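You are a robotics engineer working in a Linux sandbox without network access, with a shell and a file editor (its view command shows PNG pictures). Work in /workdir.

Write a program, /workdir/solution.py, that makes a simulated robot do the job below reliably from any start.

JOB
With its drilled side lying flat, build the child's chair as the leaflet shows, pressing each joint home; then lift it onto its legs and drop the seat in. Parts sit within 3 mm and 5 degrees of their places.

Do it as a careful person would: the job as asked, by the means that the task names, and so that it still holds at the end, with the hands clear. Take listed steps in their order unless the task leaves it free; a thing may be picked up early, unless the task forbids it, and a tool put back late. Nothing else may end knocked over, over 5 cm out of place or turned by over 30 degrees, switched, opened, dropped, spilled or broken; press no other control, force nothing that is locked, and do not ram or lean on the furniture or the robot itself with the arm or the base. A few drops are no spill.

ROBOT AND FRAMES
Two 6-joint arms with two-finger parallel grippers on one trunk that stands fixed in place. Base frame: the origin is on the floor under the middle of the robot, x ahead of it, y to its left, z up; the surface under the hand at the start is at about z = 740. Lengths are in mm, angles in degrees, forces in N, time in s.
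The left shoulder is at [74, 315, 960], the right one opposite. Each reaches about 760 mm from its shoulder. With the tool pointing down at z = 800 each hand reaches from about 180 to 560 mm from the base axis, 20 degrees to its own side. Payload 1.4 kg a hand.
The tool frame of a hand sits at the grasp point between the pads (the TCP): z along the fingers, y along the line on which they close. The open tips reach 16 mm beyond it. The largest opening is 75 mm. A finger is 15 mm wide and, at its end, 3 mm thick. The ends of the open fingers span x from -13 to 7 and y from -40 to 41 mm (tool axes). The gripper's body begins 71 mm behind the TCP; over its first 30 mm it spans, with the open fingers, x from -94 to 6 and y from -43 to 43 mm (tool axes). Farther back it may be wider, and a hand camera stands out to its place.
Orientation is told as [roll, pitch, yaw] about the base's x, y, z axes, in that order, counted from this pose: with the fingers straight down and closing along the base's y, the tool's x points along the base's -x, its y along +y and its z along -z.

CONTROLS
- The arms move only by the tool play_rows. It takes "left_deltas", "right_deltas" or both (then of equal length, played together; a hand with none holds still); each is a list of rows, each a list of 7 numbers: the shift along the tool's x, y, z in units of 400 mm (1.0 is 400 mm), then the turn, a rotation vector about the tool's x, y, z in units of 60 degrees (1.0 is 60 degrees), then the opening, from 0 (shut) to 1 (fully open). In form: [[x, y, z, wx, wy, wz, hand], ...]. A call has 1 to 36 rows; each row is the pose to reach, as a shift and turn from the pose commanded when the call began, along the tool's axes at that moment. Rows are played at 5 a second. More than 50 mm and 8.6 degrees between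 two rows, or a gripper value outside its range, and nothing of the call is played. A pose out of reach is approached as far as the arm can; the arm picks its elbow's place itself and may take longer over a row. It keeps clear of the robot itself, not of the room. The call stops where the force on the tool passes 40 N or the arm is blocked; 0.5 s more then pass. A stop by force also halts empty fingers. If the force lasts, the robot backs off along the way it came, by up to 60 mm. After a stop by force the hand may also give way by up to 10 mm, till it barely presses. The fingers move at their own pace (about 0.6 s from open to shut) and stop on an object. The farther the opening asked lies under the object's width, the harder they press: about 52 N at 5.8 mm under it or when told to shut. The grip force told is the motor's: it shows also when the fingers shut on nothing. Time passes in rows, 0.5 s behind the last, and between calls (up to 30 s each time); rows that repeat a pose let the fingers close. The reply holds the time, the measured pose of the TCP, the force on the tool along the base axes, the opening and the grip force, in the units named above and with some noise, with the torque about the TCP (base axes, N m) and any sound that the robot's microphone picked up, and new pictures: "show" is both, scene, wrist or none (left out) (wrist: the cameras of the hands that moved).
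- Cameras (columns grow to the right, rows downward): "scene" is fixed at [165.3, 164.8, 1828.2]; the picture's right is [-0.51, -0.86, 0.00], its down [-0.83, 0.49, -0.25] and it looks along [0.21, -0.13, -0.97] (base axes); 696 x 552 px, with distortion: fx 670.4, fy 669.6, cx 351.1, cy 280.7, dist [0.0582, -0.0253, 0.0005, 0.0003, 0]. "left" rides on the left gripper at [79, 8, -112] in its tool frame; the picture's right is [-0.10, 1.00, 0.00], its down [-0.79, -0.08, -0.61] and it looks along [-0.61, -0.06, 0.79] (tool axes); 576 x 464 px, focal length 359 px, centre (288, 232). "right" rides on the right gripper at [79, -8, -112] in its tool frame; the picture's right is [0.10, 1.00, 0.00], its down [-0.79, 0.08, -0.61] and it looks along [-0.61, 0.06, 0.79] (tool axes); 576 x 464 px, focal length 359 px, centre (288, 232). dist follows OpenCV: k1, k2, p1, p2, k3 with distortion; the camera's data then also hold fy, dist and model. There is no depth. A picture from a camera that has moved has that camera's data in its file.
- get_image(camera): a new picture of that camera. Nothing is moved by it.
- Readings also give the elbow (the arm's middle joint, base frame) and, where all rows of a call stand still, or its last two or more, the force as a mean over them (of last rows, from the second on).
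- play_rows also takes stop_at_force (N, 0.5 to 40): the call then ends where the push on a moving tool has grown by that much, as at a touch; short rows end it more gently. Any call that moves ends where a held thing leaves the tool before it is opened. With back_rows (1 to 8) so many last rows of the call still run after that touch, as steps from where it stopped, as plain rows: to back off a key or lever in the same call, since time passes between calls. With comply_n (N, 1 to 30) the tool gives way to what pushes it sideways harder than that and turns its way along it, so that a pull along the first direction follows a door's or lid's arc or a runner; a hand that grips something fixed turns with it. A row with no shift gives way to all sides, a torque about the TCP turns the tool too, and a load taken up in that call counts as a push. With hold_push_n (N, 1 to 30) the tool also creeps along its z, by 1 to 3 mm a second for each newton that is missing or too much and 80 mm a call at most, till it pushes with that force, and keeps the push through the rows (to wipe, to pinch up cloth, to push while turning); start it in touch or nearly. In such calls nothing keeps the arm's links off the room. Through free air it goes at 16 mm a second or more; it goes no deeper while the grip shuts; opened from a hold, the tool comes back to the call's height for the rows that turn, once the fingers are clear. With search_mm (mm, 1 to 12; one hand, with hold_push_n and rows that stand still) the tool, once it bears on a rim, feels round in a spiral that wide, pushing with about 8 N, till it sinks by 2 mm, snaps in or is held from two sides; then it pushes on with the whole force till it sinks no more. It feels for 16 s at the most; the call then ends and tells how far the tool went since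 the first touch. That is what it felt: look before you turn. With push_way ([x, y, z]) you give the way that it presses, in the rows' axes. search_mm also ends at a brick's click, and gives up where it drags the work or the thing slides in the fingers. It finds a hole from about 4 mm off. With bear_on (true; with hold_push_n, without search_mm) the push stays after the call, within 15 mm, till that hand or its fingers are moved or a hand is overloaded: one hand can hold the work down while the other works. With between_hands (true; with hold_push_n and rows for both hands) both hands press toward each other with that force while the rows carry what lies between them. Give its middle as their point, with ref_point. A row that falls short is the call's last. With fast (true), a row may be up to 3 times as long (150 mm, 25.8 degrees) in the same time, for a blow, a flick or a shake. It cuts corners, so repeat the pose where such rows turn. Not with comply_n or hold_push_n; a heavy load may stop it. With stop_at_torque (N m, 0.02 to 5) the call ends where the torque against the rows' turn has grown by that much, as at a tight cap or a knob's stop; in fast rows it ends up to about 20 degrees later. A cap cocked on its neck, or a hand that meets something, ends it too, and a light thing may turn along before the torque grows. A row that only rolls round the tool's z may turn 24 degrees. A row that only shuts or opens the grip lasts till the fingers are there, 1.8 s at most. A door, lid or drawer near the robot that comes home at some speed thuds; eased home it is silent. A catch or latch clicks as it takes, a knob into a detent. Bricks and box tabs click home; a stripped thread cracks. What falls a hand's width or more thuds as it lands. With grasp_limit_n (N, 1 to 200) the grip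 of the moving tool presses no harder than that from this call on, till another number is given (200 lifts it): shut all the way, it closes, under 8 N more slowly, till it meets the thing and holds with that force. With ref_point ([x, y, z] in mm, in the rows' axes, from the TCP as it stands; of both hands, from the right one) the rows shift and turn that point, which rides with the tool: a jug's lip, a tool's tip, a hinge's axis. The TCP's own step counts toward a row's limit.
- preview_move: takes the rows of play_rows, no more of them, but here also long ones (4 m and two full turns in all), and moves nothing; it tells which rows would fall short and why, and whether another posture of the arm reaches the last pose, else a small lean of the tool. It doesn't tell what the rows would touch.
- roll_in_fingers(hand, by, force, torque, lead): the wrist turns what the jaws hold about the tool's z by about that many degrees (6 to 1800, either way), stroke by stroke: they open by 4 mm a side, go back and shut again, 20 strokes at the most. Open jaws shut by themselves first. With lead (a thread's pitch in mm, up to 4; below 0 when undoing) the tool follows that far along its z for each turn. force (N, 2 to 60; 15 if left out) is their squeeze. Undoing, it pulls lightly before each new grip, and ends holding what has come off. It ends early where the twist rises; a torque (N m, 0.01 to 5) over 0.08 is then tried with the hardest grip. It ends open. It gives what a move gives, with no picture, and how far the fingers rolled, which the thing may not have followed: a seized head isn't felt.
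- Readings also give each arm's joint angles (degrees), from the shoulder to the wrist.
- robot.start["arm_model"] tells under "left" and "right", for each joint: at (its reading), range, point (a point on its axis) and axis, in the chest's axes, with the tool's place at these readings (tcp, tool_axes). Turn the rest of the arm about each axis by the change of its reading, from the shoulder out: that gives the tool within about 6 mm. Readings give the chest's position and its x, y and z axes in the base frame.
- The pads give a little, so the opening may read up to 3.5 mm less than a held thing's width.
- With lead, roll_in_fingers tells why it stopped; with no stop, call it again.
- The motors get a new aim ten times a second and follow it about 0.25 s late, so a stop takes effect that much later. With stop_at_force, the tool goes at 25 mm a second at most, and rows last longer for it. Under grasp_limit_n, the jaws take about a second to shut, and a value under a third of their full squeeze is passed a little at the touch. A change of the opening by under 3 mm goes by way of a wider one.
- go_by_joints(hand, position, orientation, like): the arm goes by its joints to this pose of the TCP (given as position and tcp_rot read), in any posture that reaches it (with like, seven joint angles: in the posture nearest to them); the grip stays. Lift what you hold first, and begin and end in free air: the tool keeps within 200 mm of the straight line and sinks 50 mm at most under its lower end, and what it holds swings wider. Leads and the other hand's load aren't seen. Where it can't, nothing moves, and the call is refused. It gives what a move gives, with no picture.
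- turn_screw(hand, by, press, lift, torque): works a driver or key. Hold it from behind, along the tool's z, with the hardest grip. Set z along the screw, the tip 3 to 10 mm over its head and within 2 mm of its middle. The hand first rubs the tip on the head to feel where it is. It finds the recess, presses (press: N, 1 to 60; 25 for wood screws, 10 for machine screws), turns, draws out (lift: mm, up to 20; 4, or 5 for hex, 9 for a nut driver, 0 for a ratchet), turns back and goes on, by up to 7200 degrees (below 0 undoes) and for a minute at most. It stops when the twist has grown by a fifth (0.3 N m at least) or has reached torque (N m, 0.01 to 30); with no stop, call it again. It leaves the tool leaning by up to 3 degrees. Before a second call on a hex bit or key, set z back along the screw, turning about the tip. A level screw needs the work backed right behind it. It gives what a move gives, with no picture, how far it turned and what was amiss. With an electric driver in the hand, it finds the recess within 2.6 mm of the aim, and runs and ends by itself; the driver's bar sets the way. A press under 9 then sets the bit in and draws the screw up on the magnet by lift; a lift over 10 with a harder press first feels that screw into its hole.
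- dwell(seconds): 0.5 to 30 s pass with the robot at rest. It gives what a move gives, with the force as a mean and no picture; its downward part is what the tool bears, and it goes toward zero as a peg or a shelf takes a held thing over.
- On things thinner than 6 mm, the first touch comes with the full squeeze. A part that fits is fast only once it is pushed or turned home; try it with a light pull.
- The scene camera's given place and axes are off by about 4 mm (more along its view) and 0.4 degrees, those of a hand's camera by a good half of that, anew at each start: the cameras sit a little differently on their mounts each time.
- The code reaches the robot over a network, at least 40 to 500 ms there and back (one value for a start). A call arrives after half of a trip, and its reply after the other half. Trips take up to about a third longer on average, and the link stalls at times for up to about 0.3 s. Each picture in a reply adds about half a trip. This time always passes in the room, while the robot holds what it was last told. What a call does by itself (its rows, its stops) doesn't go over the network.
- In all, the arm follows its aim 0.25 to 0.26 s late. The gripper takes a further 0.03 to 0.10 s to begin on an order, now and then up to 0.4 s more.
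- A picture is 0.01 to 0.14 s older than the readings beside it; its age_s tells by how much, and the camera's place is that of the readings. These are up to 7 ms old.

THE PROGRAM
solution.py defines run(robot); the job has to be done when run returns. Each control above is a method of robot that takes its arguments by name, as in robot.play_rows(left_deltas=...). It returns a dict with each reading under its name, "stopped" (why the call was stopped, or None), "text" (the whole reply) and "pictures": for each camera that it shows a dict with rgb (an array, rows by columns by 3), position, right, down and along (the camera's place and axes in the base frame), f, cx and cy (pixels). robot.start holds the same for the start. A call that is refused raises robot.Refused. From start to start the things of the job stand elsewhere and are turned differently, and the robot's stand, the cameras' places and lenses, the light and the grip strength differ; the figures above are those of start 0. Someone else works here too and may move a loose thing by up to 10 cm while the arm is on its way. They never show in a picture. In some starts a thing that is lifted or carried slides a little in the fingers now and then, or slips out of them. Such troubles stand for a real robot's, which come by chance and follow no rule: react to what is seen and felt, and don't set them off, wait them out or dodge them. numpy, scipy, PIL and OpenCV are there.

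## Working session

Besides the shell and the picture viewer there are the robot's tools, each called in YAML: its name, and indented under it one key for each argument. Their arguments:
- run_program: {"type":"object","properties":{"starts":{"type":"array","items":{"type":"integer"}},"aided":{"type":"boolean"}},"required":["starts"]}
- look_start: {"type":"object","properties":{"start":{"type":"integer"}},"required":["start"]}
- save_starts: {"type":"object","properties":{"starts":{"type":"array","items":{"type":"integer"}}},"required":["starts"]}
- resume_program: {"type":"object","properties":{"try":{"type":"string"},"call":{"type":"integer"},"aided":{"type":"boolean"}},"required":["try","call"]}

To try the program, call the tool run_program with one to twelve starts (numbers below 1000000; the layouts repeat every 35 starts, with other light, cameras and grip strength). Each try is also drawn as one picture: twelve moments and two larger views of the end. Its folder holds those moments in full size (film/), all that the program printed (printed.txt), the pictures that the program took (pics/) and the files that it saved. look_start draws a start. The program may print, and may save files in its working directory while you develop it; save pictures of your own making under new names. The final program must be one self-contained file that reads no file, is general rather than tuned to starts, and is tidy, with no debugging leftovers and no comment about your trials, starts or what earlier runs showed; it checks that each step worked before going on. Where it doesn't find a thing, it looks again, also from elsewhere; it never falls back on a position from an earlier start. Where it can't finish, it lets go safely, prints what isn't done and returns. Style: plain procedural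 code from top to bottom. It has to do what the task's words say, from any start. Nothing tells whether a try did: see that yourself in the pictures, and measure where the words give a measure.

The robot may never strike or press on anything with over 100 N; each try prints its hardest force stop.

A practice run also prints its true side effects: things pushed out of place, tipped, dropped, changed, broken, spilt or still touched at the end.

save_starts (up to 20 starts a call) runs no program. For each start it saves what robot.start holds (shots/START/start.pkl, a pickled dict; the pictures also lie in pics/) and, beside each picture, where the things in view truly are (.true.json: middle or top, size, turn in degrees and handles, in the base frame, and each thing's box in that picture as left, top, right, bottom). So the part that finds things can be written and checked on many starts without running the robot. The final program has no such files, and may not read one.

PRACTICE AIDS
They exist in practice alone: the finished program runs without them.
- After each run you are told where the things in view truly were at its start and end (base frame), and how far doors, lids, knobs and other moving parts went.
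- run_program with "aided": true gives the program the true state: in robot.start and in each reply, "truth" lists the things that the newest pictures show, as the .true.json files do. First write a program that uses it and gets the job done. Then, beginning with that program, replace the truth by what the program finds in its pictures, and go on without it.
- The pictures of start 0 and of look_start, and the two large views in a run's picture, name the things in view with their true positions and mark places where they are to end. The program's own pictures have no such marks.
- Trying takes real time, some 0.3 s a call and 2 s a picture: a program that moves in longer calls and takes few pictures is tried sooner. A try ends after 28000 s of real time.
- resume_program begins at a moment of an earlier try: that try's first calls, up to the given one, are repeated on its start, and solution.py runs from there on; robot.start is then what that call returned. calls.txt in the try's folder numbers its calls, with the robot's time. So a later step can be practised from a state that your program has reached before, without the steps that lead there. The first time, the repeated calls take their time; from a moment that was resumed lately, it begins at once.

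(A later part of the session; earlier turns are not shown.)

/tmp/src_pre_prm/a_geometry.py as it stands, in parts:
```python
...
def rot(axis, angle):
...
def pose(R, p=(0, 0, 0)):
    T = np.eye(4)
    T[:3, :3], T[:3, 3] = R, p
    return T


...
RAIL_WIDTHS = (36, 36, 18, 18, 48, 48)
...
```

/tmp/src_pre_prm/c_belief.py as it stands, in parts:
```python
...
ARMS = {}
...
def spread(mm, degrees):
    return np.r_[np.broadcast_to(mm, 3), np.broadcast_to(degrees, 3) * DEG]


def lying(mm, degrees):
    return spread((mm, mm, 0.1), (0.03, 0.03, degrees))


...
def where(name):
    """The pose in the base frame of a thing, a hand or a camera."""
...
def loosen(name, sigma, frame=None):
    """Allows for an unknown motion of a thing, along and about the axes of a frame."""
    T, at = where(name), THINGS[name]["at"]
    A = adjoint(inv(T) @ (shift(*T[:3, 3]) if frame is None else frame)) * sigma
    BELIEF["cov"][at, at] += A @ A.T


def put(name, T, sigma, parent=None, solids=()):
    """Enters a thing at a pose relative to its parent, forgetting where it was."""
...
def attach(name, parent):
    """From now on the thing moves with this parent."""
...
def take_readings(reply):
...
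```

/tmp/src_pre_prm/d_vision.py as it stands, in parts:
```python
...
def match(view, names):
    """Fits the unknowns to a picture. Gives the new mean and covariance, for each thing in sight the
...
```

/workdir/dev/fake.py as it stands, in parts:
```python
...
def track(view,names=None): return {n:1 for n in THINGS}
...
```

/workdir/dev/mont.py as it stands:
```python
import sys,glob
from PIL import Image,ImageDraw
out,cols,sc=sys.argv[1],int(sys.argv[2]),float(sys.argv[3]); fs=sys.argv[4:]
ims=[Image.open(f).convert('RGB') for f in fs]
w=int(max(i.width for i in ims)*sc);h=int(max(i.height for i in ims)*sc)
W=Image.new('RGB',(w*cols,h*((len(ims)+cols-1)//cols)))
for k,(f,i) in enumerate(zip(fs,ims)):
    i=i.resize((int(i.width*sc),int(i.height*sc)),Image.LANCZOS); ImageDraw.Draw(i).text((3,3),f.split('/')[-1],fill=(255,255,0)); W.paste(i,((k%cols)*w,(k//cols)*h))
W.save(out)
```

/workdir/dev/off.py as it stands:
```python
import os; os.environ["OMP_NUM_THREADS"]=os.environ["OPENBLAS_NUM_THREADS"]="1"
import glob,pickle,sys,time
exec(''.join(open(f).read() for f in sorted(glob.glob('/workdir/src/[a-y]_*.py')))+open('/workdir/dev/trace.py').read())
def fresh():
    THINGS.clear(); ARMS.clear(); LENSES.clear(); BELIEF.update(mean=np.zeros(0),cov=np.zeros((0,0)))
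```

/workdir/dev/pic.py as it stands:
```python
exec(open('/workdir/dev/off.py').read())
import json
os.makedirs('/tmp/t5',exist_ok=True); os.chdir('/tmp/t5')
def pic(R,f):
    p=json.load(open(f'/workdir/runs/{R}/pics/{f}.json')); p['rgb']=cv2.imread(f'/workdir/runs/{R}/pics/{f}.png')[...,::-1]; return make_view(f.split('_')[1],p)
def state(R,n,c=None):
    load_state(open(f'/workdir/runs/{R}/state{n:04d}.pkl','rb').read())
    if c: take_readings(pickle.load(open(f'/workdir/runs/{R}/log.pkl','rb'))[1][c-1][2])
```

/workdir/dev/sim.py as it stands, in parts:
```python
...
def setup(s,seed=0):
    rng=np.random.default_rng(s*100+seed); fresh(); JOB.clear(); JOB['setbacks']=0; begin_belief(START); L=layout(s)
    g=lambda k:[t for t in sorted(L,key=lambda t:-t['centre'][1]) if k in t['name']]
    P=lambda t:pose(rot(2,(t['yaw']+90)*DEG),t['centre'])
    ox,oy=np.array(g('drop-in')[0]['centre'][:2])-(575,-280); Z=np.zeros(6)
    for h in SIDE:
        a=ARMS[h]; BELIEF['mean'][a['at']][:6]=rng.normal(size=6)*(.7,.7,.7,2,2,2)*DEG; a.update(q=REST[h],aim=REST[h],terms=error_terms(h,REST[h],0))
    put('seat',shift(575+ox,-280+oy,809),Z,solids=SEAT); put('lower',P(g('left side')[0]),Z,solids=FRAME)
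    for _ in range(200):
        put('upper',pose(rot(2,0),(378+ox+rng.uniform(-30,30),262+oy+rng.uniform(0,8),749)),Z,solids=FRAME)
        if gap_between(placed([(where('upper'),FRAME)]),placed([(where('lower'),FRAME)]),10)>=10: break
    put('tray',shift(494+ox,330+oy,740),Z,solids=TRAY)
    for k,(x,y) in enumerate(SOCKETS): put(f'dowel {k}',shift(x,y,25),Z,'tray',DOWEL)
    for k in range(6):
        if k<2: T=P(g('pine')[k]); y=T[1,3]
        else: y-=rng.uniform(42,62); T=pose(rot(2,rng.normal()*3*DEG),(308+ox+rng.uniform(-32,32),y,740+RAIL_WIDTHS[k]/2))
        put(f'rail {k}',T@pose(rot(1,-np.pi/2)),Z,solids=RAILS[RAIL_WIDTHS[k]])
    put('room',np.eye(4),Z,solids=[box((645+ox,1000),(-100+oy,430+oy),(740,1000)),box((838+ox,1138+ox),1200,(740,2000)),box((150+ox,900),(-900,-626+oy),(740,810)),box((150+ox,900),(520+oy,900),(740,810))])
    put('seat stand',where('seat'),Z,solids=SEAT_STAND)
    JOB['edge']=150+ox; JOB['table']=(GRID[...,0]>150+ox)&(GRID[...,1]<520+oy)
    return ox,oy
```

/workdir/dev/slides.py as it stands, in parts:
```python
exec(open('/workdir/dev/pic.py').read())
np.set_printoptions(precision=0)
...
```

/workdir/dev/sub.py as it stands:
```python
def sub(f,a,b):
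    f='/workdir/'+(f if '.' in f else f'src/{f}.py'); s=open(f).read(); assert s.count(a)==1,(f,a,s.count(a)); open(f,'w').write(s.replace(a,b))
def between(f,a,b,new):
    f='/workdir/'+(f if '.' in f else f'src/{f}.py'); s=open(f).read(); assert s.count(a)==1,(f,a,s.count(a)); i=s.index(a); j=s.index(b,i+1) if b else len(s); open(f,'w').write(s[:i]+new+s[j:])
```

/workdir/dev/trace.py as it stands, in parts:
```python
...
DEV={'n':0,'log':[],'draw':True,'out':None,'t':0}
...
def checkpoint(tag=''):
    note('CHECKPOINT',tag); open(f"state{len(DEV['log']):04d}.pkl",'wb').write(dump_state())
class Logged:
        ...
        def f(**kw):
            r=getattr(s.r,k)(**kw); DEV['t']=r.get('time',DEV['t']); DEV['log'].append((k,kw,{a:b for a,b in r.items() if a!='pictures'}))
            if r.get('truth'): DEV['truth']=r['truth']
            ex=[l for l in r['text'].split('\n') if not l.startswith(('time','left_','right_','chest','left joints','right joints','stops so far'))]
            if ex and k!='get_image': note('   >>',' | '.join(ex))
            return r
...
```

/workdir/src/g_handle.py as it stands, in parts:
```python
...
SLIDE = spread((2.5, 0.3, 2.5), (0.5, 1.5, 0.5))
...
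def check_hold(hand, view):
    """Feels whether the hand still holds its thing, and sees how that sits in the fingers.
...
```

View /workdir/v/m.png

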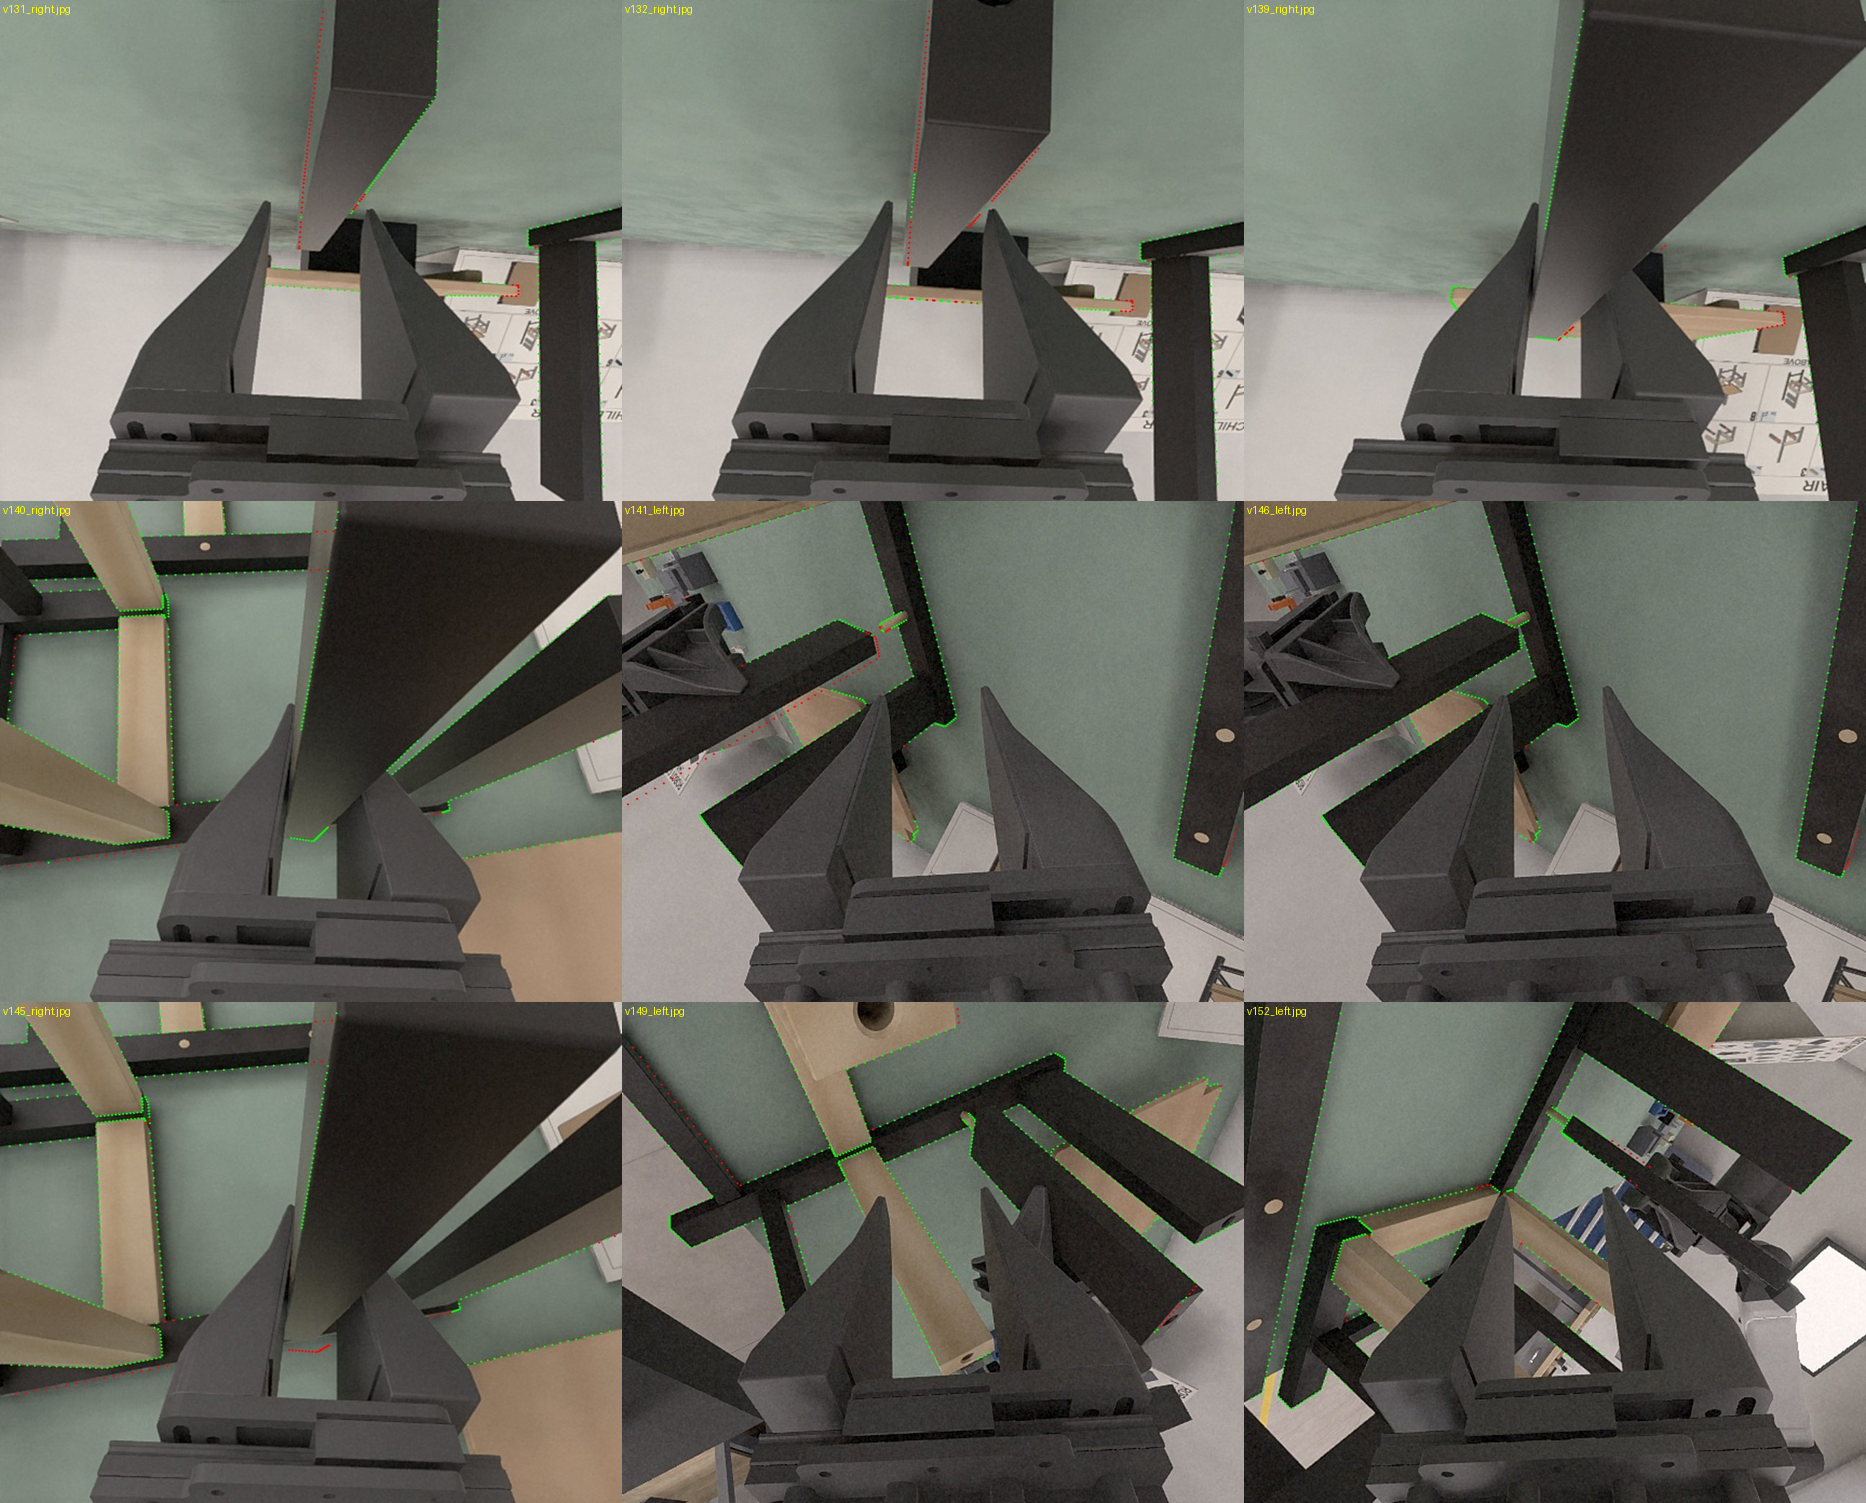

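```bash
cd /workdir && diff /tmp/src_027/d_vision.py src/d_vision.py; ls runs/028_start66/pics | head -30; cat runs/028_start66/pics/131_*.json | head -c 900; echo; sed -n 255,275p runs/028_start66/calls.txt | cut -c1-200; ls runs/028_start66/*.pkl | tr '\n' ' '
```

```text
57c57
<     ahead = (points[..., 2] > 30) & (np.abs(points[..., :2]).max(-1) < points[..., 2])
---
>     ahead = (points[..., 2] > 60) & (np.abs(points[..., :2]).max(-1) < points[..., 2])
000_left.json
000_left.png
000_right.json
000_right.png
000_scene.json
000_scene.png
001_left.json
001_left.png
001_right.json
001_right.png
001_scene.json
001_scene.png
002_left.json
002_left.png
002_right.json
002_right.png
002_scene.json
002_scene.png
003_left.json
003_left.png
003_right.json
003_right.png
003_scene.json
003_scene.png
004_left.json
004_left.png
004_right.json
004_right.png
004_scene.json
004_scene.png

255 863.7 s play_rows
256 866.6 s play_rows
257 868.4 s play_rows
258 870.1 s play_rows
259 872.4 s play_rows
260 882.2 s play_rows
261 886.0 s play_rows
262 888.7 s play_rows
263 892.1 s play_rows
264 892.3 s get_image
265 896.8 s play_rows
266 903.2 s play_rows
267 909.2 s play_rows
268 911.9 s play_rows
269 912.2 s get_image
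270 915.6 s play_rows
271 916.9 s play_rows
272 919.6 s play_rows
273 928.2 s play_rows
274 930.5 s play_rows
275 938.0 s play_rows
runs/028_start66/log.pkl runs/028_start66/state0020.pkl runs/028_start66/state0036.pkl runs/028_start66/state0065.pkl runs/028_start66/state0081.pkl runs/028_start66/state0095.pkl runs/028_start66/state0110.pkl runs/028_start66/state0123.pkl runs/028_start66/state0152.pkl runs/028_start66/state0179.pkl runs/028_start66/state0205.pkl runs/028_start66/state0232.pkl runs/028_start66/state0259.pkl runs/028_start66/state0261.pkl runs/028_start66/state0299.pkl runs/028_start66/state0303.pkl runs/028_start66/state0304.pkl runs/028_start66/state0305.pkl runs/028_start66/state0306.pkl runs/028_start66/survey.pkl cat: 'runs/028_start66/pics/131_*.json': No such file or directory
```

```bash
cd /workdir && ls runs/028_start66/pics | grep png | tail -n +28 | tr '\n' ' '; cat runs/028_start66/pics/100_*.json | head -c 700; python3 - <<'F'
import pickle
s,l=pickle.load(open('/workdir/runs/028_start66/log.pkl','rb'))
n=0
for i,(k,kw,r) in enumerate(l):
    if k=='get_image' or kw.get('show','none')!='none':
        n+=1
        if i>255: print(i+1,n,k,kw.get('camera'),kw.get('show'),end=' | ')
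F
cat dev/wall.py; cat dev/e13.py; cat dev/fake.py | head -80
```

```text
011_right.png 012_right.png 016_right.png 018_right.png 025_right.png 026_right.png 028_right.png 033_right.png 034_right.png 036_right.png 037_right.png 038_right.png 046_right.png 049_left.png 050_left.png 054_left.png 055_left.png 057_left.png 064_left.png 067_right.png 068_right.png 072_right.png 073_right.png 074_right.png 075_right.png 082_right.png 085_left.png 086_left.png 090_left.png 091_left.png 092_left.png 094_left.png 102_left.png 103_left.png 104_left.png 108_left.png 109_left.png 110_left.png 118_left.png 120_left.png 121_left.png 124_left.png 125_left.png 127_left.png 136_left.png 137_left.png 138_left.png 142_left.png 143_left.png 144_left.png 151_left.png 153_right.png 154_right.png 157_right.png 160_right.png 161_left.png 162_right.png 163_left.png 168_right.png 172_left.png 174_left.png 178_left.png 183_left.png 186_right.png 187_right.png 190_right.png 191_right.png 192_left.png 194_right.png 195_left.png 199_right.png 202_right.png 203_right.png 208_right.png 213_right.png 214_right.png 216_right.png 219_right.png 221_right.png 222_left.png 223_right.png 225_left.png 229_right.png 231_right.png 232_right.png 236_right.png 242_right.png 243_right.png 244_right.png 247_right.png 248_right.png 249_left.png 251_right.png 252_left.png 253_right.png 254_left.png 258_right.png 260_right.png 261_right.png 266_right.png 271_right.png 273_right.png 274_right.png 277_right.png 280_right.png 281_left.png 282_right.png 283_left.png 287_right.png 289_right.png 290_right.png 295_right.png 300_right.png 301_right.png 302_right.png 303_right.png 305_scene.png 306_right.png 307_right.png 308_right.png 309_right.png 310_scene.png 313_right.png 315_right.png 316_left.png 317_right.png 318_left.png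 319_right.png 320_left.png 325_left.png 327_right.png 328_left.png 333_left.png 334_right.png 335_left.png 336_right.png 337_left.png 341_right.png 342_right.png 346_scene.png 347_scene.png 348_scene.png 349_scene.png 259 121 play_rows None wrist | 260 122 play_rows None wrist | 261 123 play_rows None wrist | 262 124 play_rows None wrist | 264 125 get_image scene None | 265 126 play_rows None wrist | 266 127 play_rows None wrist | 267 128 play_rows None wrist | 268 129 play_rows None wrist | 269 130 get_image scene None | 272 131 play_rows None wrist | 274 132 play_rows None wrist | 275 133 play_rows None wrist | 276 134 play_rows None wrist | 277 135 get_image left None | 278 136 play_rows None wrist | 279 137 get_image left None | 284 138 play_rows None wrist | 285 139 play_rows None wrist | 286 140 get_image left None | 291 141 play_rows None wrist | 292 142 play_rows None wrist | 293 143 get_image left None | 294 144 play_rows None wrist | 295 145 get_image left None | 299 146 play_rows None wrist | 300 147 play_rows None wrist | 303 148 get_image scene None | 304 149 get_image scene None | 305 150 get_image scene None | 306 151 get_image scene None | exec(open('/workdir/dev/off.py').read())
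os.makedirs('/tmp/t6',exist_ok=True); os.chdir('/tmp/t6'); DEV['draw']=False
for R in sys.argv[1:]:
    st,reps=pickle.load(open(f'/workdir/runs/{R}/survey.pkl','rb')); fresh(); t=time.time()
    begin_belief(st); v=digest(st,reps); miss=[n for n,x in THINGS.items() if x['lost']]
    if miss: print(R,'MISSING',miss); continue
    conclude(v); DEV['truth']=st.get('truth') or []
    for r in reps:
        if len(r.get('truth') or [])>len(DEV['truth']): DEV['truth']=r['truth']
    f=THINGS['room']['solids']
    errs=[truth(n).split(' d')[-1] for n in ('seat','lower','upper')]
    print(R,f'{time.time()-t:.0f}s','seatx',int(where('seat')[0,3]),'edge',JOB['edge'],'wall',f[0]['corners'][0,0],[tuple(s['corners'][0,:2].astype(int).tolist()) for s in f[1:-2]],f[-2]['corners'][-1,1],f[-1]['corners'][0,1],*errs,flush=True)
def main(robot):
    import glob
    p=np.r_[robot.start['left_position'],robot.start['right_position']]; best=[]
    for R,n in RESUMES:
        r=_pk.load(open(f'/workdir/runs/{R}/log.pkl','rb'))[1][n-1][2]
        best.append((np.abs(p-np.array(list(r['left_position'])+list(r['right_position']))).max(),R,n))
    _,R,n=min(best); note('resuming',R,n,_)
    resume(robot,f'{R}/state{n:04d}.pkl')
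    for s in [(stand_up,),(drop_seat_in,)]:
        note('STEP',s[0].__name__,s[1:])
        JOB['setbacks']=0
        s[0](robot)
        checkpoint(s[0].__name__)
    for h in SIDE: park(robot,h)
    track(picture(robot,'scene'))
RESUMES=[('022_start0',472),('022_start7',504)]
exec(open('/workdir/dev/sim.py').read())
import collections
ROWS=[0]
def play(robot,aims,show='none',**o):
    for h,rows in aims.items():
        a=ARMS[h]; prev=a['aim']
        for q in rows:
            d,an=apart(forward(h,prev),forward(h,q)); prev=q
            assert d<50 and an<8.6*DEG,('step',d,an/DEG)
        a['aim']=q=rows[-1]
        for _ in range(6): q=q+a['aim']-aim_at(h,q)
        a.update(q=q,terms=error_terms(h,q,0),gap=a['opening'] or WIDTH[0]); ROWS[0]+=len(rows)+5
    return {'short':False}
WIDTH=[0]; _grasp=grasp
def grasp(robot,plan,*a): WIDTH[0]=plan.get('width'); return _grasp(robot,plan,*a)
_release=release
def release(*a,**k): r=_release(*a,**k); WIDTH[0]=0; return r
def track(view,names=None): return {n:1 for n in THINGS}
def view_in(r,c): return {'camera':c}
def picture(r,c): return {'camera':c}
def doubt(*a): return np.zeros(3)
_press=press
def press(*a): HEARD['snap']=True; return _press(*a)
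import types; FAKE=types.SimpleNamespace(Refused=KeyError)
def checkpoint(t=''): pass
PLANS=[]
def note(*a):
    if 'plan' in a[0]: PLANS.append(a)
    if a[0]=='hops' and os.environ.get('V'): sys.stderr.write(str(a)+'\n')
    if a[0]=='way?': PLANS.append(('','x')+a[2:])
def trial(s,steps,seed=0,verbose=False):
    setup(s,seed); PLANS.clear(); ROWS[0]=0; t=time.time(); res='ok'
    try:
        for f,*a in steps: f(None,*a)
    except Mishap as e: res=f'FAIL {f.__name__} {a} {e}'
    fl=lambda p:next((f'{x:.1f}' for x in p if isinstance(x,float)),'')
    print(s,where('lower')[:2,3],res,f'{time.time()-t:.0f}s sim {ROWS[0]/5:.0f}',' '.join(p[1][0]+''.join(x[0].upper() for x in p if isinstance(x,str) and x in SIDE)+fl(p) for p in PLANS),flush=True)
    if verbose:
        for p in PLANS: print('  ',*p)
_route=route
def route(hand,goal,*a):
    try: return _route(hand,goal,*a)
    except Mishap:
        pickle.dump((dump_state(),hand,goal),open(f'/tmp/sim/route{int(time.time()*10)%100000}.pkl','wb')); raisecat: 'runs/028_start66/pics/100_*.json': No such file or directory
```

```bash
cd /workdir && cat > dev/railerr.py <<'F'
import re,glob,sys,numpy as np
for R in sorted(sum((glob.glob(f'/workdir/runs/{p}_*') for p in sys.argv[1:]),[])):
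    plan=None; first=True; out=[]
    for l in open(R+'/notes.txt'):
        m=re.search(r'plan (rail \d) (\w+) \S+ \d+ \[(.*?)\] \[(.*?)\]',l)
        if m: plan=(m[1],m[2],np.array(m[3].split(),float),np.array(m[4].split(),float)); last=None; ev=''; sh=[]
        if plan and 'view' in l and plan[1] in l:
            m=re.search(plan[0]+r':([\d.]+)',l)
            if m: sh.append(float(m[1]))
        if plan and ' look ' in l and plan[0] in l:
            d=re.findall(r' d\[(.*?)\]',l)
            if len(d)==2: last=np.array(d[0].split(),float)-np.array(d[1].split(),float)
        if plan and ('SLID' in l): ev+=' NS' if 'NOT' in l else ' SLID'
        if plan and 'entered' in l and last is not None:
            lean=np.degrees(np.arccos(-plan[2][2]))
            if np.hypot(*last[:2])>2.2 or ev or min(sh,default=1)<.65: print(R[-11:],plan[0],plan[1],f'lean {lean:.0f} z {plan[3][2]:.0f}',last.round(1),ev,sh)
            plan=None
F
python3 dev/railerr.py 025 026 027 028
```

```text
026_start37 rail 1 left lean 45 z 0 [-0.6 -1.7  0.8]  SLID [0.88, 0.95, 0.81, 0.93, 0.91]
026_start38 rail 0 right lean 45 z 0 [ 1.  -1.1  0.5]  SLID [0.75, 0.94, 0.55, 0.93, 0.97]
026_start41 rail 0 right lean 45 z 0 [0.3 0.2 0.1]  [0.6, 0.97, 1.0]
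026_start46 rail 4 right lean 75 z 0 [-0.4  0.9  4.2]  SLID [1.0, 1.0, 1.0, 0.94, 1.0, 0.98]
026_start50 rail 4 right lean 30 z 102 [-0.5 -0.5  0.3]  NS [0.91]
027_start91 rail 2 left lean 65 z -30 [-0.5 -0.1 -0.1]  [0.67, 0.63, 1.0, 1.0, 1.0]
027_start93 rail 1 right lean 45 z 0 [0.5 0.4 1.1]  SLID [0.05, 0.79, 0.83, 0.93, 1.0]
027_start94 rail 0 right lean 45 z 0 [-2.   3.1  1.6]  SLID [0.76, 0.97, 0.82, 0.85, 0.83]
027_start94 rail 0 right lean 65 z 90 [ 2.3 -3.4 -4.5]  [0.97, 0.94, 0.82]
028_start61 rail 4 right lean 30 z 102 [-1.2  2.3  0.7]  [1.0]
028_start64 rail 1 left lean 85 z 30 [0.2 0.4 0.5]  NS SLID [0.53, 0.51, 0.75, 1.0, 1.0]
028_start65 rail 3 right lean 55 z 0 [-0.5  0.1  0.3]  [0.64, 1.0, 1.0, 1.0]
028_start65 rail 4 right lean 45 z 0 [ 3.7 -6.6  0.7]  SLID SLID [0.62, 0.6, 0.81, 0.87, 0.28, 1.0, 1.0]
028_start66 rail 4 right lean 55 z 0 [ 1.3 -5.7 -4. ]  SLID [0.58, 0.83, 0.94, 0.66, 0.65]
028_start67 rail 4 right lean 55 z 0 [0.  0.6 0.6]  NS NS NS [1.0, 0.67, 0.52, 0.43, 0.41]
028_start69 rail 5 right lean 75 z 0 [ 0.  -2.4  0.1]  [1.0, 1.0, 1.0, 1.0]
```

```bash
cd /workdir && cat > dev/rr.py <<'F'
# replay of the vision for standing a rail: rr.py run:rail ...
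exec(open('/workdir/dev/pic.py').read())
import re
def call_pics(R,log):
    nums=sorted({f[:3] for f in os.listdir(f'/workdir/runs/{R}/pics')})[1:]
    calls=[i+1 for i,(k,kw,r) in enumerate(log) if k=='get_image' or kw.get('show','none')!='none']
    assert len(nums)==len(calls),(R,len(nums),len(calls))
    return {c:[f[:-4] for f in os.listdir(f'/workdir/runs/{R}/pics') if f.startswith(n) and f.endswith('png')] for c,n in zip(calls,nums)}
def cases(R):
    out=[]; cur=None; cp=0; relayed=False
    for l in open(f'/workdir/runs/{R}/notes.txt'):
        m=re.match(r'\[\d+s c(\d+)\]',l)
        if not m: continue
        c=int(m[1])
        if 'CHECKPOINT' in l: cp=c
        m=re.search(r'plan (rail \d) (\w+) \S+ \d+ \[(.*?)\] \[(.*?)\]',l)
        if m:
            z=np.array(m[3].split(),float); o=np.array(m[4].split(),float)
            cur=dict(R=R,name=m[1],hand=m[2],c0=c,cp=cp,lean=np.degrees(np.arccos(-z[2])),z=o[2]) if o[2]!=102 else None
        if cur and 'grasped' in l: cur['cg']=c
        if cur and ' look ' in l: cur['c1']=c
        if cur and 'entered' in l: out.append(cur); cur=None
    return out
def true_of(name,T):
    key={'lower':'left side'}.get(name) or {36:'pine',18:'thin',48:'wide'}[RAIL_WIDTHS[int(name[-1])]]
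    c=[t for t in DEV.get('truth',[]) if key in t['name']]
    return min(c,key=lambda t:np.linalg.norm(t['centre']-T[:3,3])) if c else None
def replay(k,draw=False):
    R,name,hand=k['R'],k['name'],k['hand']; DEV.update(draw=draw,n=0); fresh(); state(R,k['cp'])
    log=pickle.load(open(f'/workdir/runs/{R}/log.pkl','rb'))[1]; P=call_pics(R,log)
    ev=[]; 
    global note
    def note(*a):
        if 'SLID' in a[0]: ev.append(a[0][0])
    for c in range(k['cp']+1,k['c0']+1): take_readings(log[c-1][2])
    n=0; held=0
    for c in range(k['c0']+1,k['c1']+1):
        r=log[c-1][2]; take_readings(r)
        if r.get('truth'): DEV['truth']=r['truth']
        if c==k['cg']:
            ARMS[hand].update(holds=name,width=ARMS[hand]['gap']); attach(name,hand); loosen(name,spread((0.4,1.2,0.4),1.5),where(hand))
        if c in P:
            v=pic(R,P[c][0])
            if c<k['cg']:
                if n==0:
                    t=true_of(name,where(hand)); 
                    if np.linalg.norm(t['centre']-where(name)[:3,3])>14:
                        T=where(name); yaw=np.radians(t['yaw']+90)-np.arctan2(T[1,2],T[0,2])
                        put(name,pose(rot(2,yaw)@T[:3,:3],(*t['centre'][:2],T[2,3])),lying(5,1))
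                    loosen(name,lying(3,1))
                s=track(v); n+=1
            else:
                held+=1
                if held==2: loosen(name,SLIDE,where(hand)); loosen('lower',lying(3,1))
                s=check_hold(hand,v)
            ev.append(f"{'' if v['camera']==hand else v['camera'][0]}{s.get(name,-1):.2f}".replace('0.','.'))
            if HOOK: HOOK(v,k)
    d=[where(n)[:3,3]-true_of(n,where(n))['centre'] for n in (name,'lower')]
    tilt=np.degrees(np.arccos(abs(where(name)[2,2])))
    return d[0]-d[1],tilt-true_of(name,where(name))['tilt'],ev
HOOK=None
def main_(args):
    errs=[]
    for a in args:
        R,_,r=a.partition(':'); R=R.replace('/','_start')
        for k in cases(R):
            if r and k['name'][-1] not in r: continue
            try: e,t,ev=replay(k,bool(os.environ.get('DRAW')))
            except (AssertionError,TypeError,Mishap) as x: print(R,k['name'],'ERR',x); continue
            errs.append(np.hypot(*e[:2]))
            print(R,k['name'],k['hand'][0],f"L{k['lean']:.0f} z{k['z']:.0f}",e.round(1),f't{t:.1f}','!!' if errs[-1]>2.2 else '  ',' '.join(ev),flush=True)
    print('mean',np.mean(errs).round(2),'over 2.2:',int((np.array(errs)>2.2).sum()),'of',len(errs))
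if os.environ.get('PATCH'): exec(open(os.environ['PATCH']).read())
if sys.argv[0].endswith('rr.py'): main_(sys.argv[1:])
F
echo "026/37:1 026/38:0 026/41:0 026/46:4 027/91:2 027/93:1 027/94:0 028/64:1 028/65:34 028/66:4 028/67:4 028/69:45 028/63:45 028/60:4 027/80:4 027/82:5 027/89:45" > /tmp/hard.txt; time python3 dev/rr.py $(cat /tmp/hard.txt)
```

```text
Traceback (most recent call last):
  File "/workdir/dev/rr.py", line 74, in <module>
    if sys.argv[0].endswith('rr.py'): main_(sys.argv[1:])
                                      ~~~~~^^^^^^^^^^^^^^
  File "/workdir/dev/rr.py", line 68, in main_
    try: e,t,ev=replay(k,bool(os.environ.get('DRAW')))
                ~~~~~~^^^^^^^^^^^^^^^^^^^^^^^^^^^^^^^^
  File "/workdir/dev/rr.py", line 38, in replay
    r=log[c-1][2]; take_readings(r)
                   ~~~~~~~~~~~~~^^^
  File "<string>", line 385, in take_readings
  File "<string>", line 379, in read_pose
KeyError: 'left_tcp_rot'

real	0m2.610s
user	0m2.338s
sys	0m0.201s
```

```bash
cd /workdir && python3 - <<'F'
exec(open('/workdir/dev/sub.py').read())
sub('dev/rr.py',"def call_pics","_take=take_readings\ndef take_readings(r):\n    if 'left_tcp_rot' in r: _take(r)\ndef call_pics")
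F
time python3 dev/rr.py $(cat /tmp/hard.txt)
```

```text
026_start37 rail 1 l L45 z0 [-0.4 -1.8  4.5] t0.9    1.00 1.00 .90 1.00 r1.00 1.00 r.94 1.00 r.98 S 1.00 r.70
026_start38 rail 0 r L45 z0 [ 1.  -1.3  0.6] t-0.8    1.00 1.00 .97 .91 l.96 1.00 l.95 1.00 l.98
026_start41 rail 0 r L45 z0 [0.2 0.3 0.4] t0.0    1.00 .99 .64 1.00 l.96 1.00 l1.00
026_start46 rail 4 r L75 z0 [ 128.6 -117.2  274.6] t79.5 !! -1.00 -1.00 s.27 -1.00 -1.00 l-1.00 -1.00 l-1.00 -1.00 l-1.00 -1.00 l-1.00 -1.00 l-1.00
027_start91 rail 2 l L65 z-30 [-0.6 -0.3  0.2] t0.3    .67 .63 1.00 1.00 r1.00 1.00 r1.00
027_start93 rail 1 r L45 z0 [0.5 0.3 0.8] t0.3    1.00 .99 -1.00 .67 l1.00 S 1.00 l.82 1.00 l.82
027_start94 rail 0 r L45 z0 [-2.2  2.8 -0.5] t1.5 !! .12 .22 N .07 S .13 l.96 1.00 l.93 1.00 l.90 .90 l.95
027_start94 rail 0 r L65 z90 [-1.3  0.7  4.6] t4.3    .33 .36 N .48 N .45 N l.19 S .55 S l.99
028_start64 rail 1 l L85 z30 [0.2 0.4 0.5] t0.2    1.00 1.00 N .53 S .76 r.95 1.00 r.99 1.00 r.97
028_start65 rail 3 r L55 z0 [-0.4  0.2  0.3] t0.2    .85 .64 s.94 1.00 1.00 l.98 1.00 l1.00
028_start65 rail 4 r L45 z0 [ 1.3 -2.4 -4.1] t-0.9 !! .57 .80 S 1.00 1.00 l.66 1.00 S l.98 S .45 l.92
028_start66 rail 4 r L55 z0 [ 1.5 -5.6 -4.1] t0.2 !! .86 .57 s1.00 .99 .95 S l.99 S 1.00 l1.00 .66 l1.00
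028_start67 rail 4 r L55 z0 [-0.   0.4  0.5] t0.3    1.00 1.00 1.00 .62 l1.00 N .57 l.99 N .43 l.99 S .39 l.99
028_start69 rail 5 ERR 'NoneType' object is not subscriptable
028_start69 rail 4 r L45 z0 [-1.1  0.2  0.6] t0.0    1.00 1.00 -1.00 -1.00 l1.00 -1.00 l1.00 -1.00 l.98
028_start63 rail 5 ERR 'NoneType' object is not subscriptable
028_start63 rail 4 ERR 'NoneType' object is not subscriptable
028_start60 rail 4 r L55 z0 [-1.5 -0.3 -0.2] t0.1    1.00 1.00 1.00 .93 l1.00 .76 l1.00 .76 l.98
027_start80 rail 4 r L45 z0 [ 0.1 -0.6 -0.5] t0.5    .92 .95 -1.00 .97 l.99 .97 l.99 .97 l1.00
027_start82 rail 5 r L45 z0 [ 1.4 -0.5 -0.2] t0.1    .97 .98 -1.00 -1.00 l1.00 -1.00 l.95
027_start89 rail 5 r L45 z0 [ 1.  -0.9 -0.1] t0.3    .98 .95 -1.00 -1.00 l.79 -1.00 l.83 -1.00 l1.00
027_start89 rail 4 r L45 z0 [ 230.6   -1.8 -111.5] t4.3 !! .10 .15 N .33 -1.00 N l.42 N .14 N l.38 N .14 N l.41
mean 22.67 over 2.2: 5 of 19
real	1m46.051s
user	1m44.163s
sys	0m2.492s
```

```bash
cd /workdir && grep -n -A32 "plan rail 0" runs/027_start94/notes.txt | grep -v " ease " | cut -c1-220 | head -60
```

```text
243:[402s c112] plan rail 0 right 2.67 17 [ 0.91  0.   -0.42] [ -2.   0. -60.] [ 32.  83.  41.  70. -66.  79.] [ 18.  21. 140.  -1.   8.  21.]
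244-[414s c114]   view 66 right 9 
246-[417s c115]   view 67 right 9 
247-[417s c115] doubt [0.57 0.13 0.3 ]
249-[422s c117] grasped rail 0 17.4 |rail 0 T[288, -209, 758] y-92 t90 d[2.1 3.2 0.1]
250-[425s c118]   view 68 right 8 rail 0:1.00
251-[425s c118] lifted |rail 0 T[285, -210, 804] y-92 t90 d[ 2.   3.7 -0.1] [ 344.98 -208.35  805.5 ] [-0.5 -1.  -2.3] (array([ 53.49,  -0.1 , -22.88]), np.float64(0.769824))
252-[434s c119]   view 69 right 5 lower:0.70 rail 0:0.93
253-[439s c120]    >> left hand out of reach, approached as far as the arm can: row 13 (row 13: the arm would meet the robot's body; short by 20.0 mm and 4.0 degrees)
254-[441s c122]    >> left hand out of reach, approached as far as the arm can: row 1 (row 1: the arm would meet the robot's body; short by 6.0 mm and 1.0 degrees)
255-[443s c124]    >> left hand out of reach, approached as far as the arm can: row 1 (row 1: the arm would meet the robot's body; short by 5.0 mm and 1.0 degrees)
256-[443s c124] SETBACK fit_rail (0,) the left arm is held up on its way
257-[443s c124] CHECKPOINT setback
258-[458s c128]    >> stopped in row 35 (right hand): the held thing left the tool; the commanded pose is now the measured one
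259-[458s c128] SETBACK fit_rail (0,) rail 0 has slipped out of the fingers
260-[458s c128] CHECKPOINT setback
261-[458s c128] REVIEW []
262-[464s c131]   view 70 scene 21 rail 1:0.66
263-[469s c132]   view 71 right 17 rail 4:0.60
264-[469s c132]     cand rail 0 [ 292.78 -205.54  758.  ] 177.54 1.07 7885.07 0.96
265-[469s c132]     cand rail 0 [ 290.24 -206.    749.  ] -91.73 1.16 4170.91 0.38
266-[476s c133]   view 72 right 13 rail 2:0.62
267-[476s c133] found again rail 0 True [ 290.83 -203.95  799.65] [ 291.64 -205.85  758.  ] |rail 0 T[289, -209, 758] y-93 t90 d[ 2.6  3.2 -0. ]
268:[476s c133] plan rail 0 right 1.26 17 [1. 0. 0.] [ -2.   0. -50.] [-30.  43. 100.  41.  -0. -35.] [ 14.  35. 115.  34.  -1.  19.]
269-[498s c134]   view 73 right 8 
271-[501s c135]   view 74 right 7 
272-[501s c135] doubt [0.32 0.11 0.31]
274-[506s c137] grasped rail 0 17.4 |rail 0 T[289, -210, 758] y-93 t90 d[2.6 3.8 0. ]
275-[508s c138]   view 75 right 8 rail 0:1.00
276-[508s c138] lifted |rail 0 T[288, -210, 796] y-93 t90 d[ 2.1  3.  -0.3] [ 338.75 -209.54  796.71] [ 0.   0.7 -1.6] (array([48.48,  0.83,  1.17]), np.float64(0.769824))
277-[515s c139]   view 76 right 3 rail 0:1.00
278-[515s c139] hover [-40.25   0.71  -1.8   -0.     0.7    0.34] |rail 0 T[302, -503, 798] y-83 t90 d[4.9 2.2 0.2]
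281-[521s c141] down [-0.79  0.74 -0.22 -0.18  0.02  0.01] |rail 0 T[300, -503, 759] y-83 t90 d[ 5.4  2.  -0.2]
282-[525s c143]   view 77 right 3 
283:[525s c143] plan rail 0 right 1.39 17 [ 0.71  0.   -0.71] [-2.  0.  0.] [  68.   47.   82.   39.   42. -109.] [-53.  25. 143. -12. -38. -49.]
284-[532s c144]   view 78 right 5 
286-[534s c145]   view 79 right 5 rail 4:0.57 dowel 0:0.67
287-[534s c145] doubt [0.45 0.14 0.19]
289-[539s c147] grasped rail 0 17.4 |rail 0 T[300, -503, 758] y-83 t90 d[5.1 2.4 0. ]
290-[542s c148]   view 80 right 4 rail 0:0.76 dowel 0:0.68
291-[542s c148] lifted |rail 0 T[300, -502, 805] y-83 t90 d[ 4.9 -1.4  0.6] [ 304.14 -499.82  807.47] [ 0.4  0.3 -2.6] (array([ 1.52, -0.13,  1.61]), np.float64(0.769824))
292-[554s c150]   view 81 right 9 rail 0:0.97
293-[561s c151]   view 82 left 11 tray:0.62 rail 0:0.33
294-[561s c151] SLID rail 0
295-[561s c151]   view 83 left 11 tray:0.62 rail 5:0.69 rail 0:0.93
297-[565s c152]   view 84 right 8 rail 0:0.82
298-[565s c153]   view 85 left 11 tray:0.62 rail 5:0.44 rail 0:0.93 dowel 1:0.67
299-[565s c153] look [-0.56  0.98  0.14] [0.38 0.66 0.44] |rail 0 T[374, 103, 897] y81 t2 d[-2.4  7.7  2.1] |lower T[388, 7, 749] y-98 t0 d[-0.4  4.8 -0. ]
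301-[568s c154]   view 86 right 7 upper:0.69 rail 0:0.85
302-[568s c155]   view 87 left 11 tray:0.62 rail 5:0.38 rail 0:0.93
303-[568s c155] look [1.39 0.87 0.55] [0.32 0.56 0.37] |rail 0 T[375, 103, 897] y81 t2 d[-2.1  8.   2.5] |lower T[388, 7, 749] y-98 t0 d[-0.4  4.8 -0. ]
305-[572s c156]   view 88 right 7 rail 0:0.83
306-[572s c157]   view 89 left 11 tray:0.56 rail 5:0.31 rail 0:0.90
307-[572s c157] look [-0.04  0.63 -0.41] [0.28 0.51 0.37] |rail 0 T[374, 103, 897] y80 t2 d[-2.4  7.9  1.5] |lower T[388, 7, 749] y-98 t0 d[-0.4  4.8 -0.1]
309-[575s c158] entered [ 5.43  3.58 20.53] |rail 0 T[377, 105, 894] y80 t2 d[-2.3  7.1  1.4]
310-[575s c158] STIR
312-[586s c160] entered [ 6.56  3.45 20.84] |rail 0 T[376, 105, 894] y80 t3 d[-0.9  7.1  1.7]
313-[586s c160] AGAIN rail 0
314-[592s c162]   view 90 left 11 rail 0:0.88 rail 2:0.25 rail 3:0.22
--
```

```bash
cd /workdir && python3 dev/mont.py v/m.png 3 0.72 runs/027_start94/v0{79,80,81}_right.jpg runs/028_start67/v1{37,38,39,40,41,42,43,44,45,46}_right.jpg 2>&1 | tail -1; grep -n -A22 "plan rail 4" runs/028_start67/notes.txt | grep -E "view|SLID|grasped|lifted" | head -16 | cut -c1-150
```

```text
FileNotFoundError: [Errno 2] No such file or directory: 'runs/028_start67/v142_right.jpg'
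488-[912s c267]   view 145 right 4 
490-[914s c268]   view 146 right 4 
493-[919s c270] grasped rail 4 17.4 |rail 4 T[388, -441, 764] y-82 t90 d[-1.5 -5.  -0.2]
494-[921s c271]   view 147 right 3 rail 4:1.00
495-[921s c271] lifted |rail 4 T[387, -441, 811] y-82 t90 d[-1.2 -4.2  0.7] [ 385.94 -445.43  811.64] [-0.9 -0.2 -2. ] (array([ 0.11, -0.11, -0.1 ]), 
496-[932s c273]   view 148 right 6 rail 4:0.67
497-[940s c274]   view 149 left 8 rail 4:1.00 rail 3:0.68
499-[943s c275]   view 150 right 6 rail 4:0.52
500-[943s c275] NOT SLID rail 4
501-[943s c276]   view 151 left 8 rail 4:0.97 rail 3:0.64
504-[946s c277]   view 152 right 6 rail 4:0.43
505-[946s c277] NOT SLID rail 4
506-[946s c278]   view 153 left 8 rail 4:0.99 rail 3:0.68
509-[949s c279]   view 154 right 6 rail 4:0.41
520-[972s c286]   view 157 right 9 
522-[975s c287]   view 158 right 9 
```

```bash
cd /workdir && python3 dev/mont.py v/m.png 3 0.72 runs/027_start94/v0{79,80,81}_right.jpg runs/028_start67/v1{46,47,54}_right.jpg
```

```text
(no output)
```

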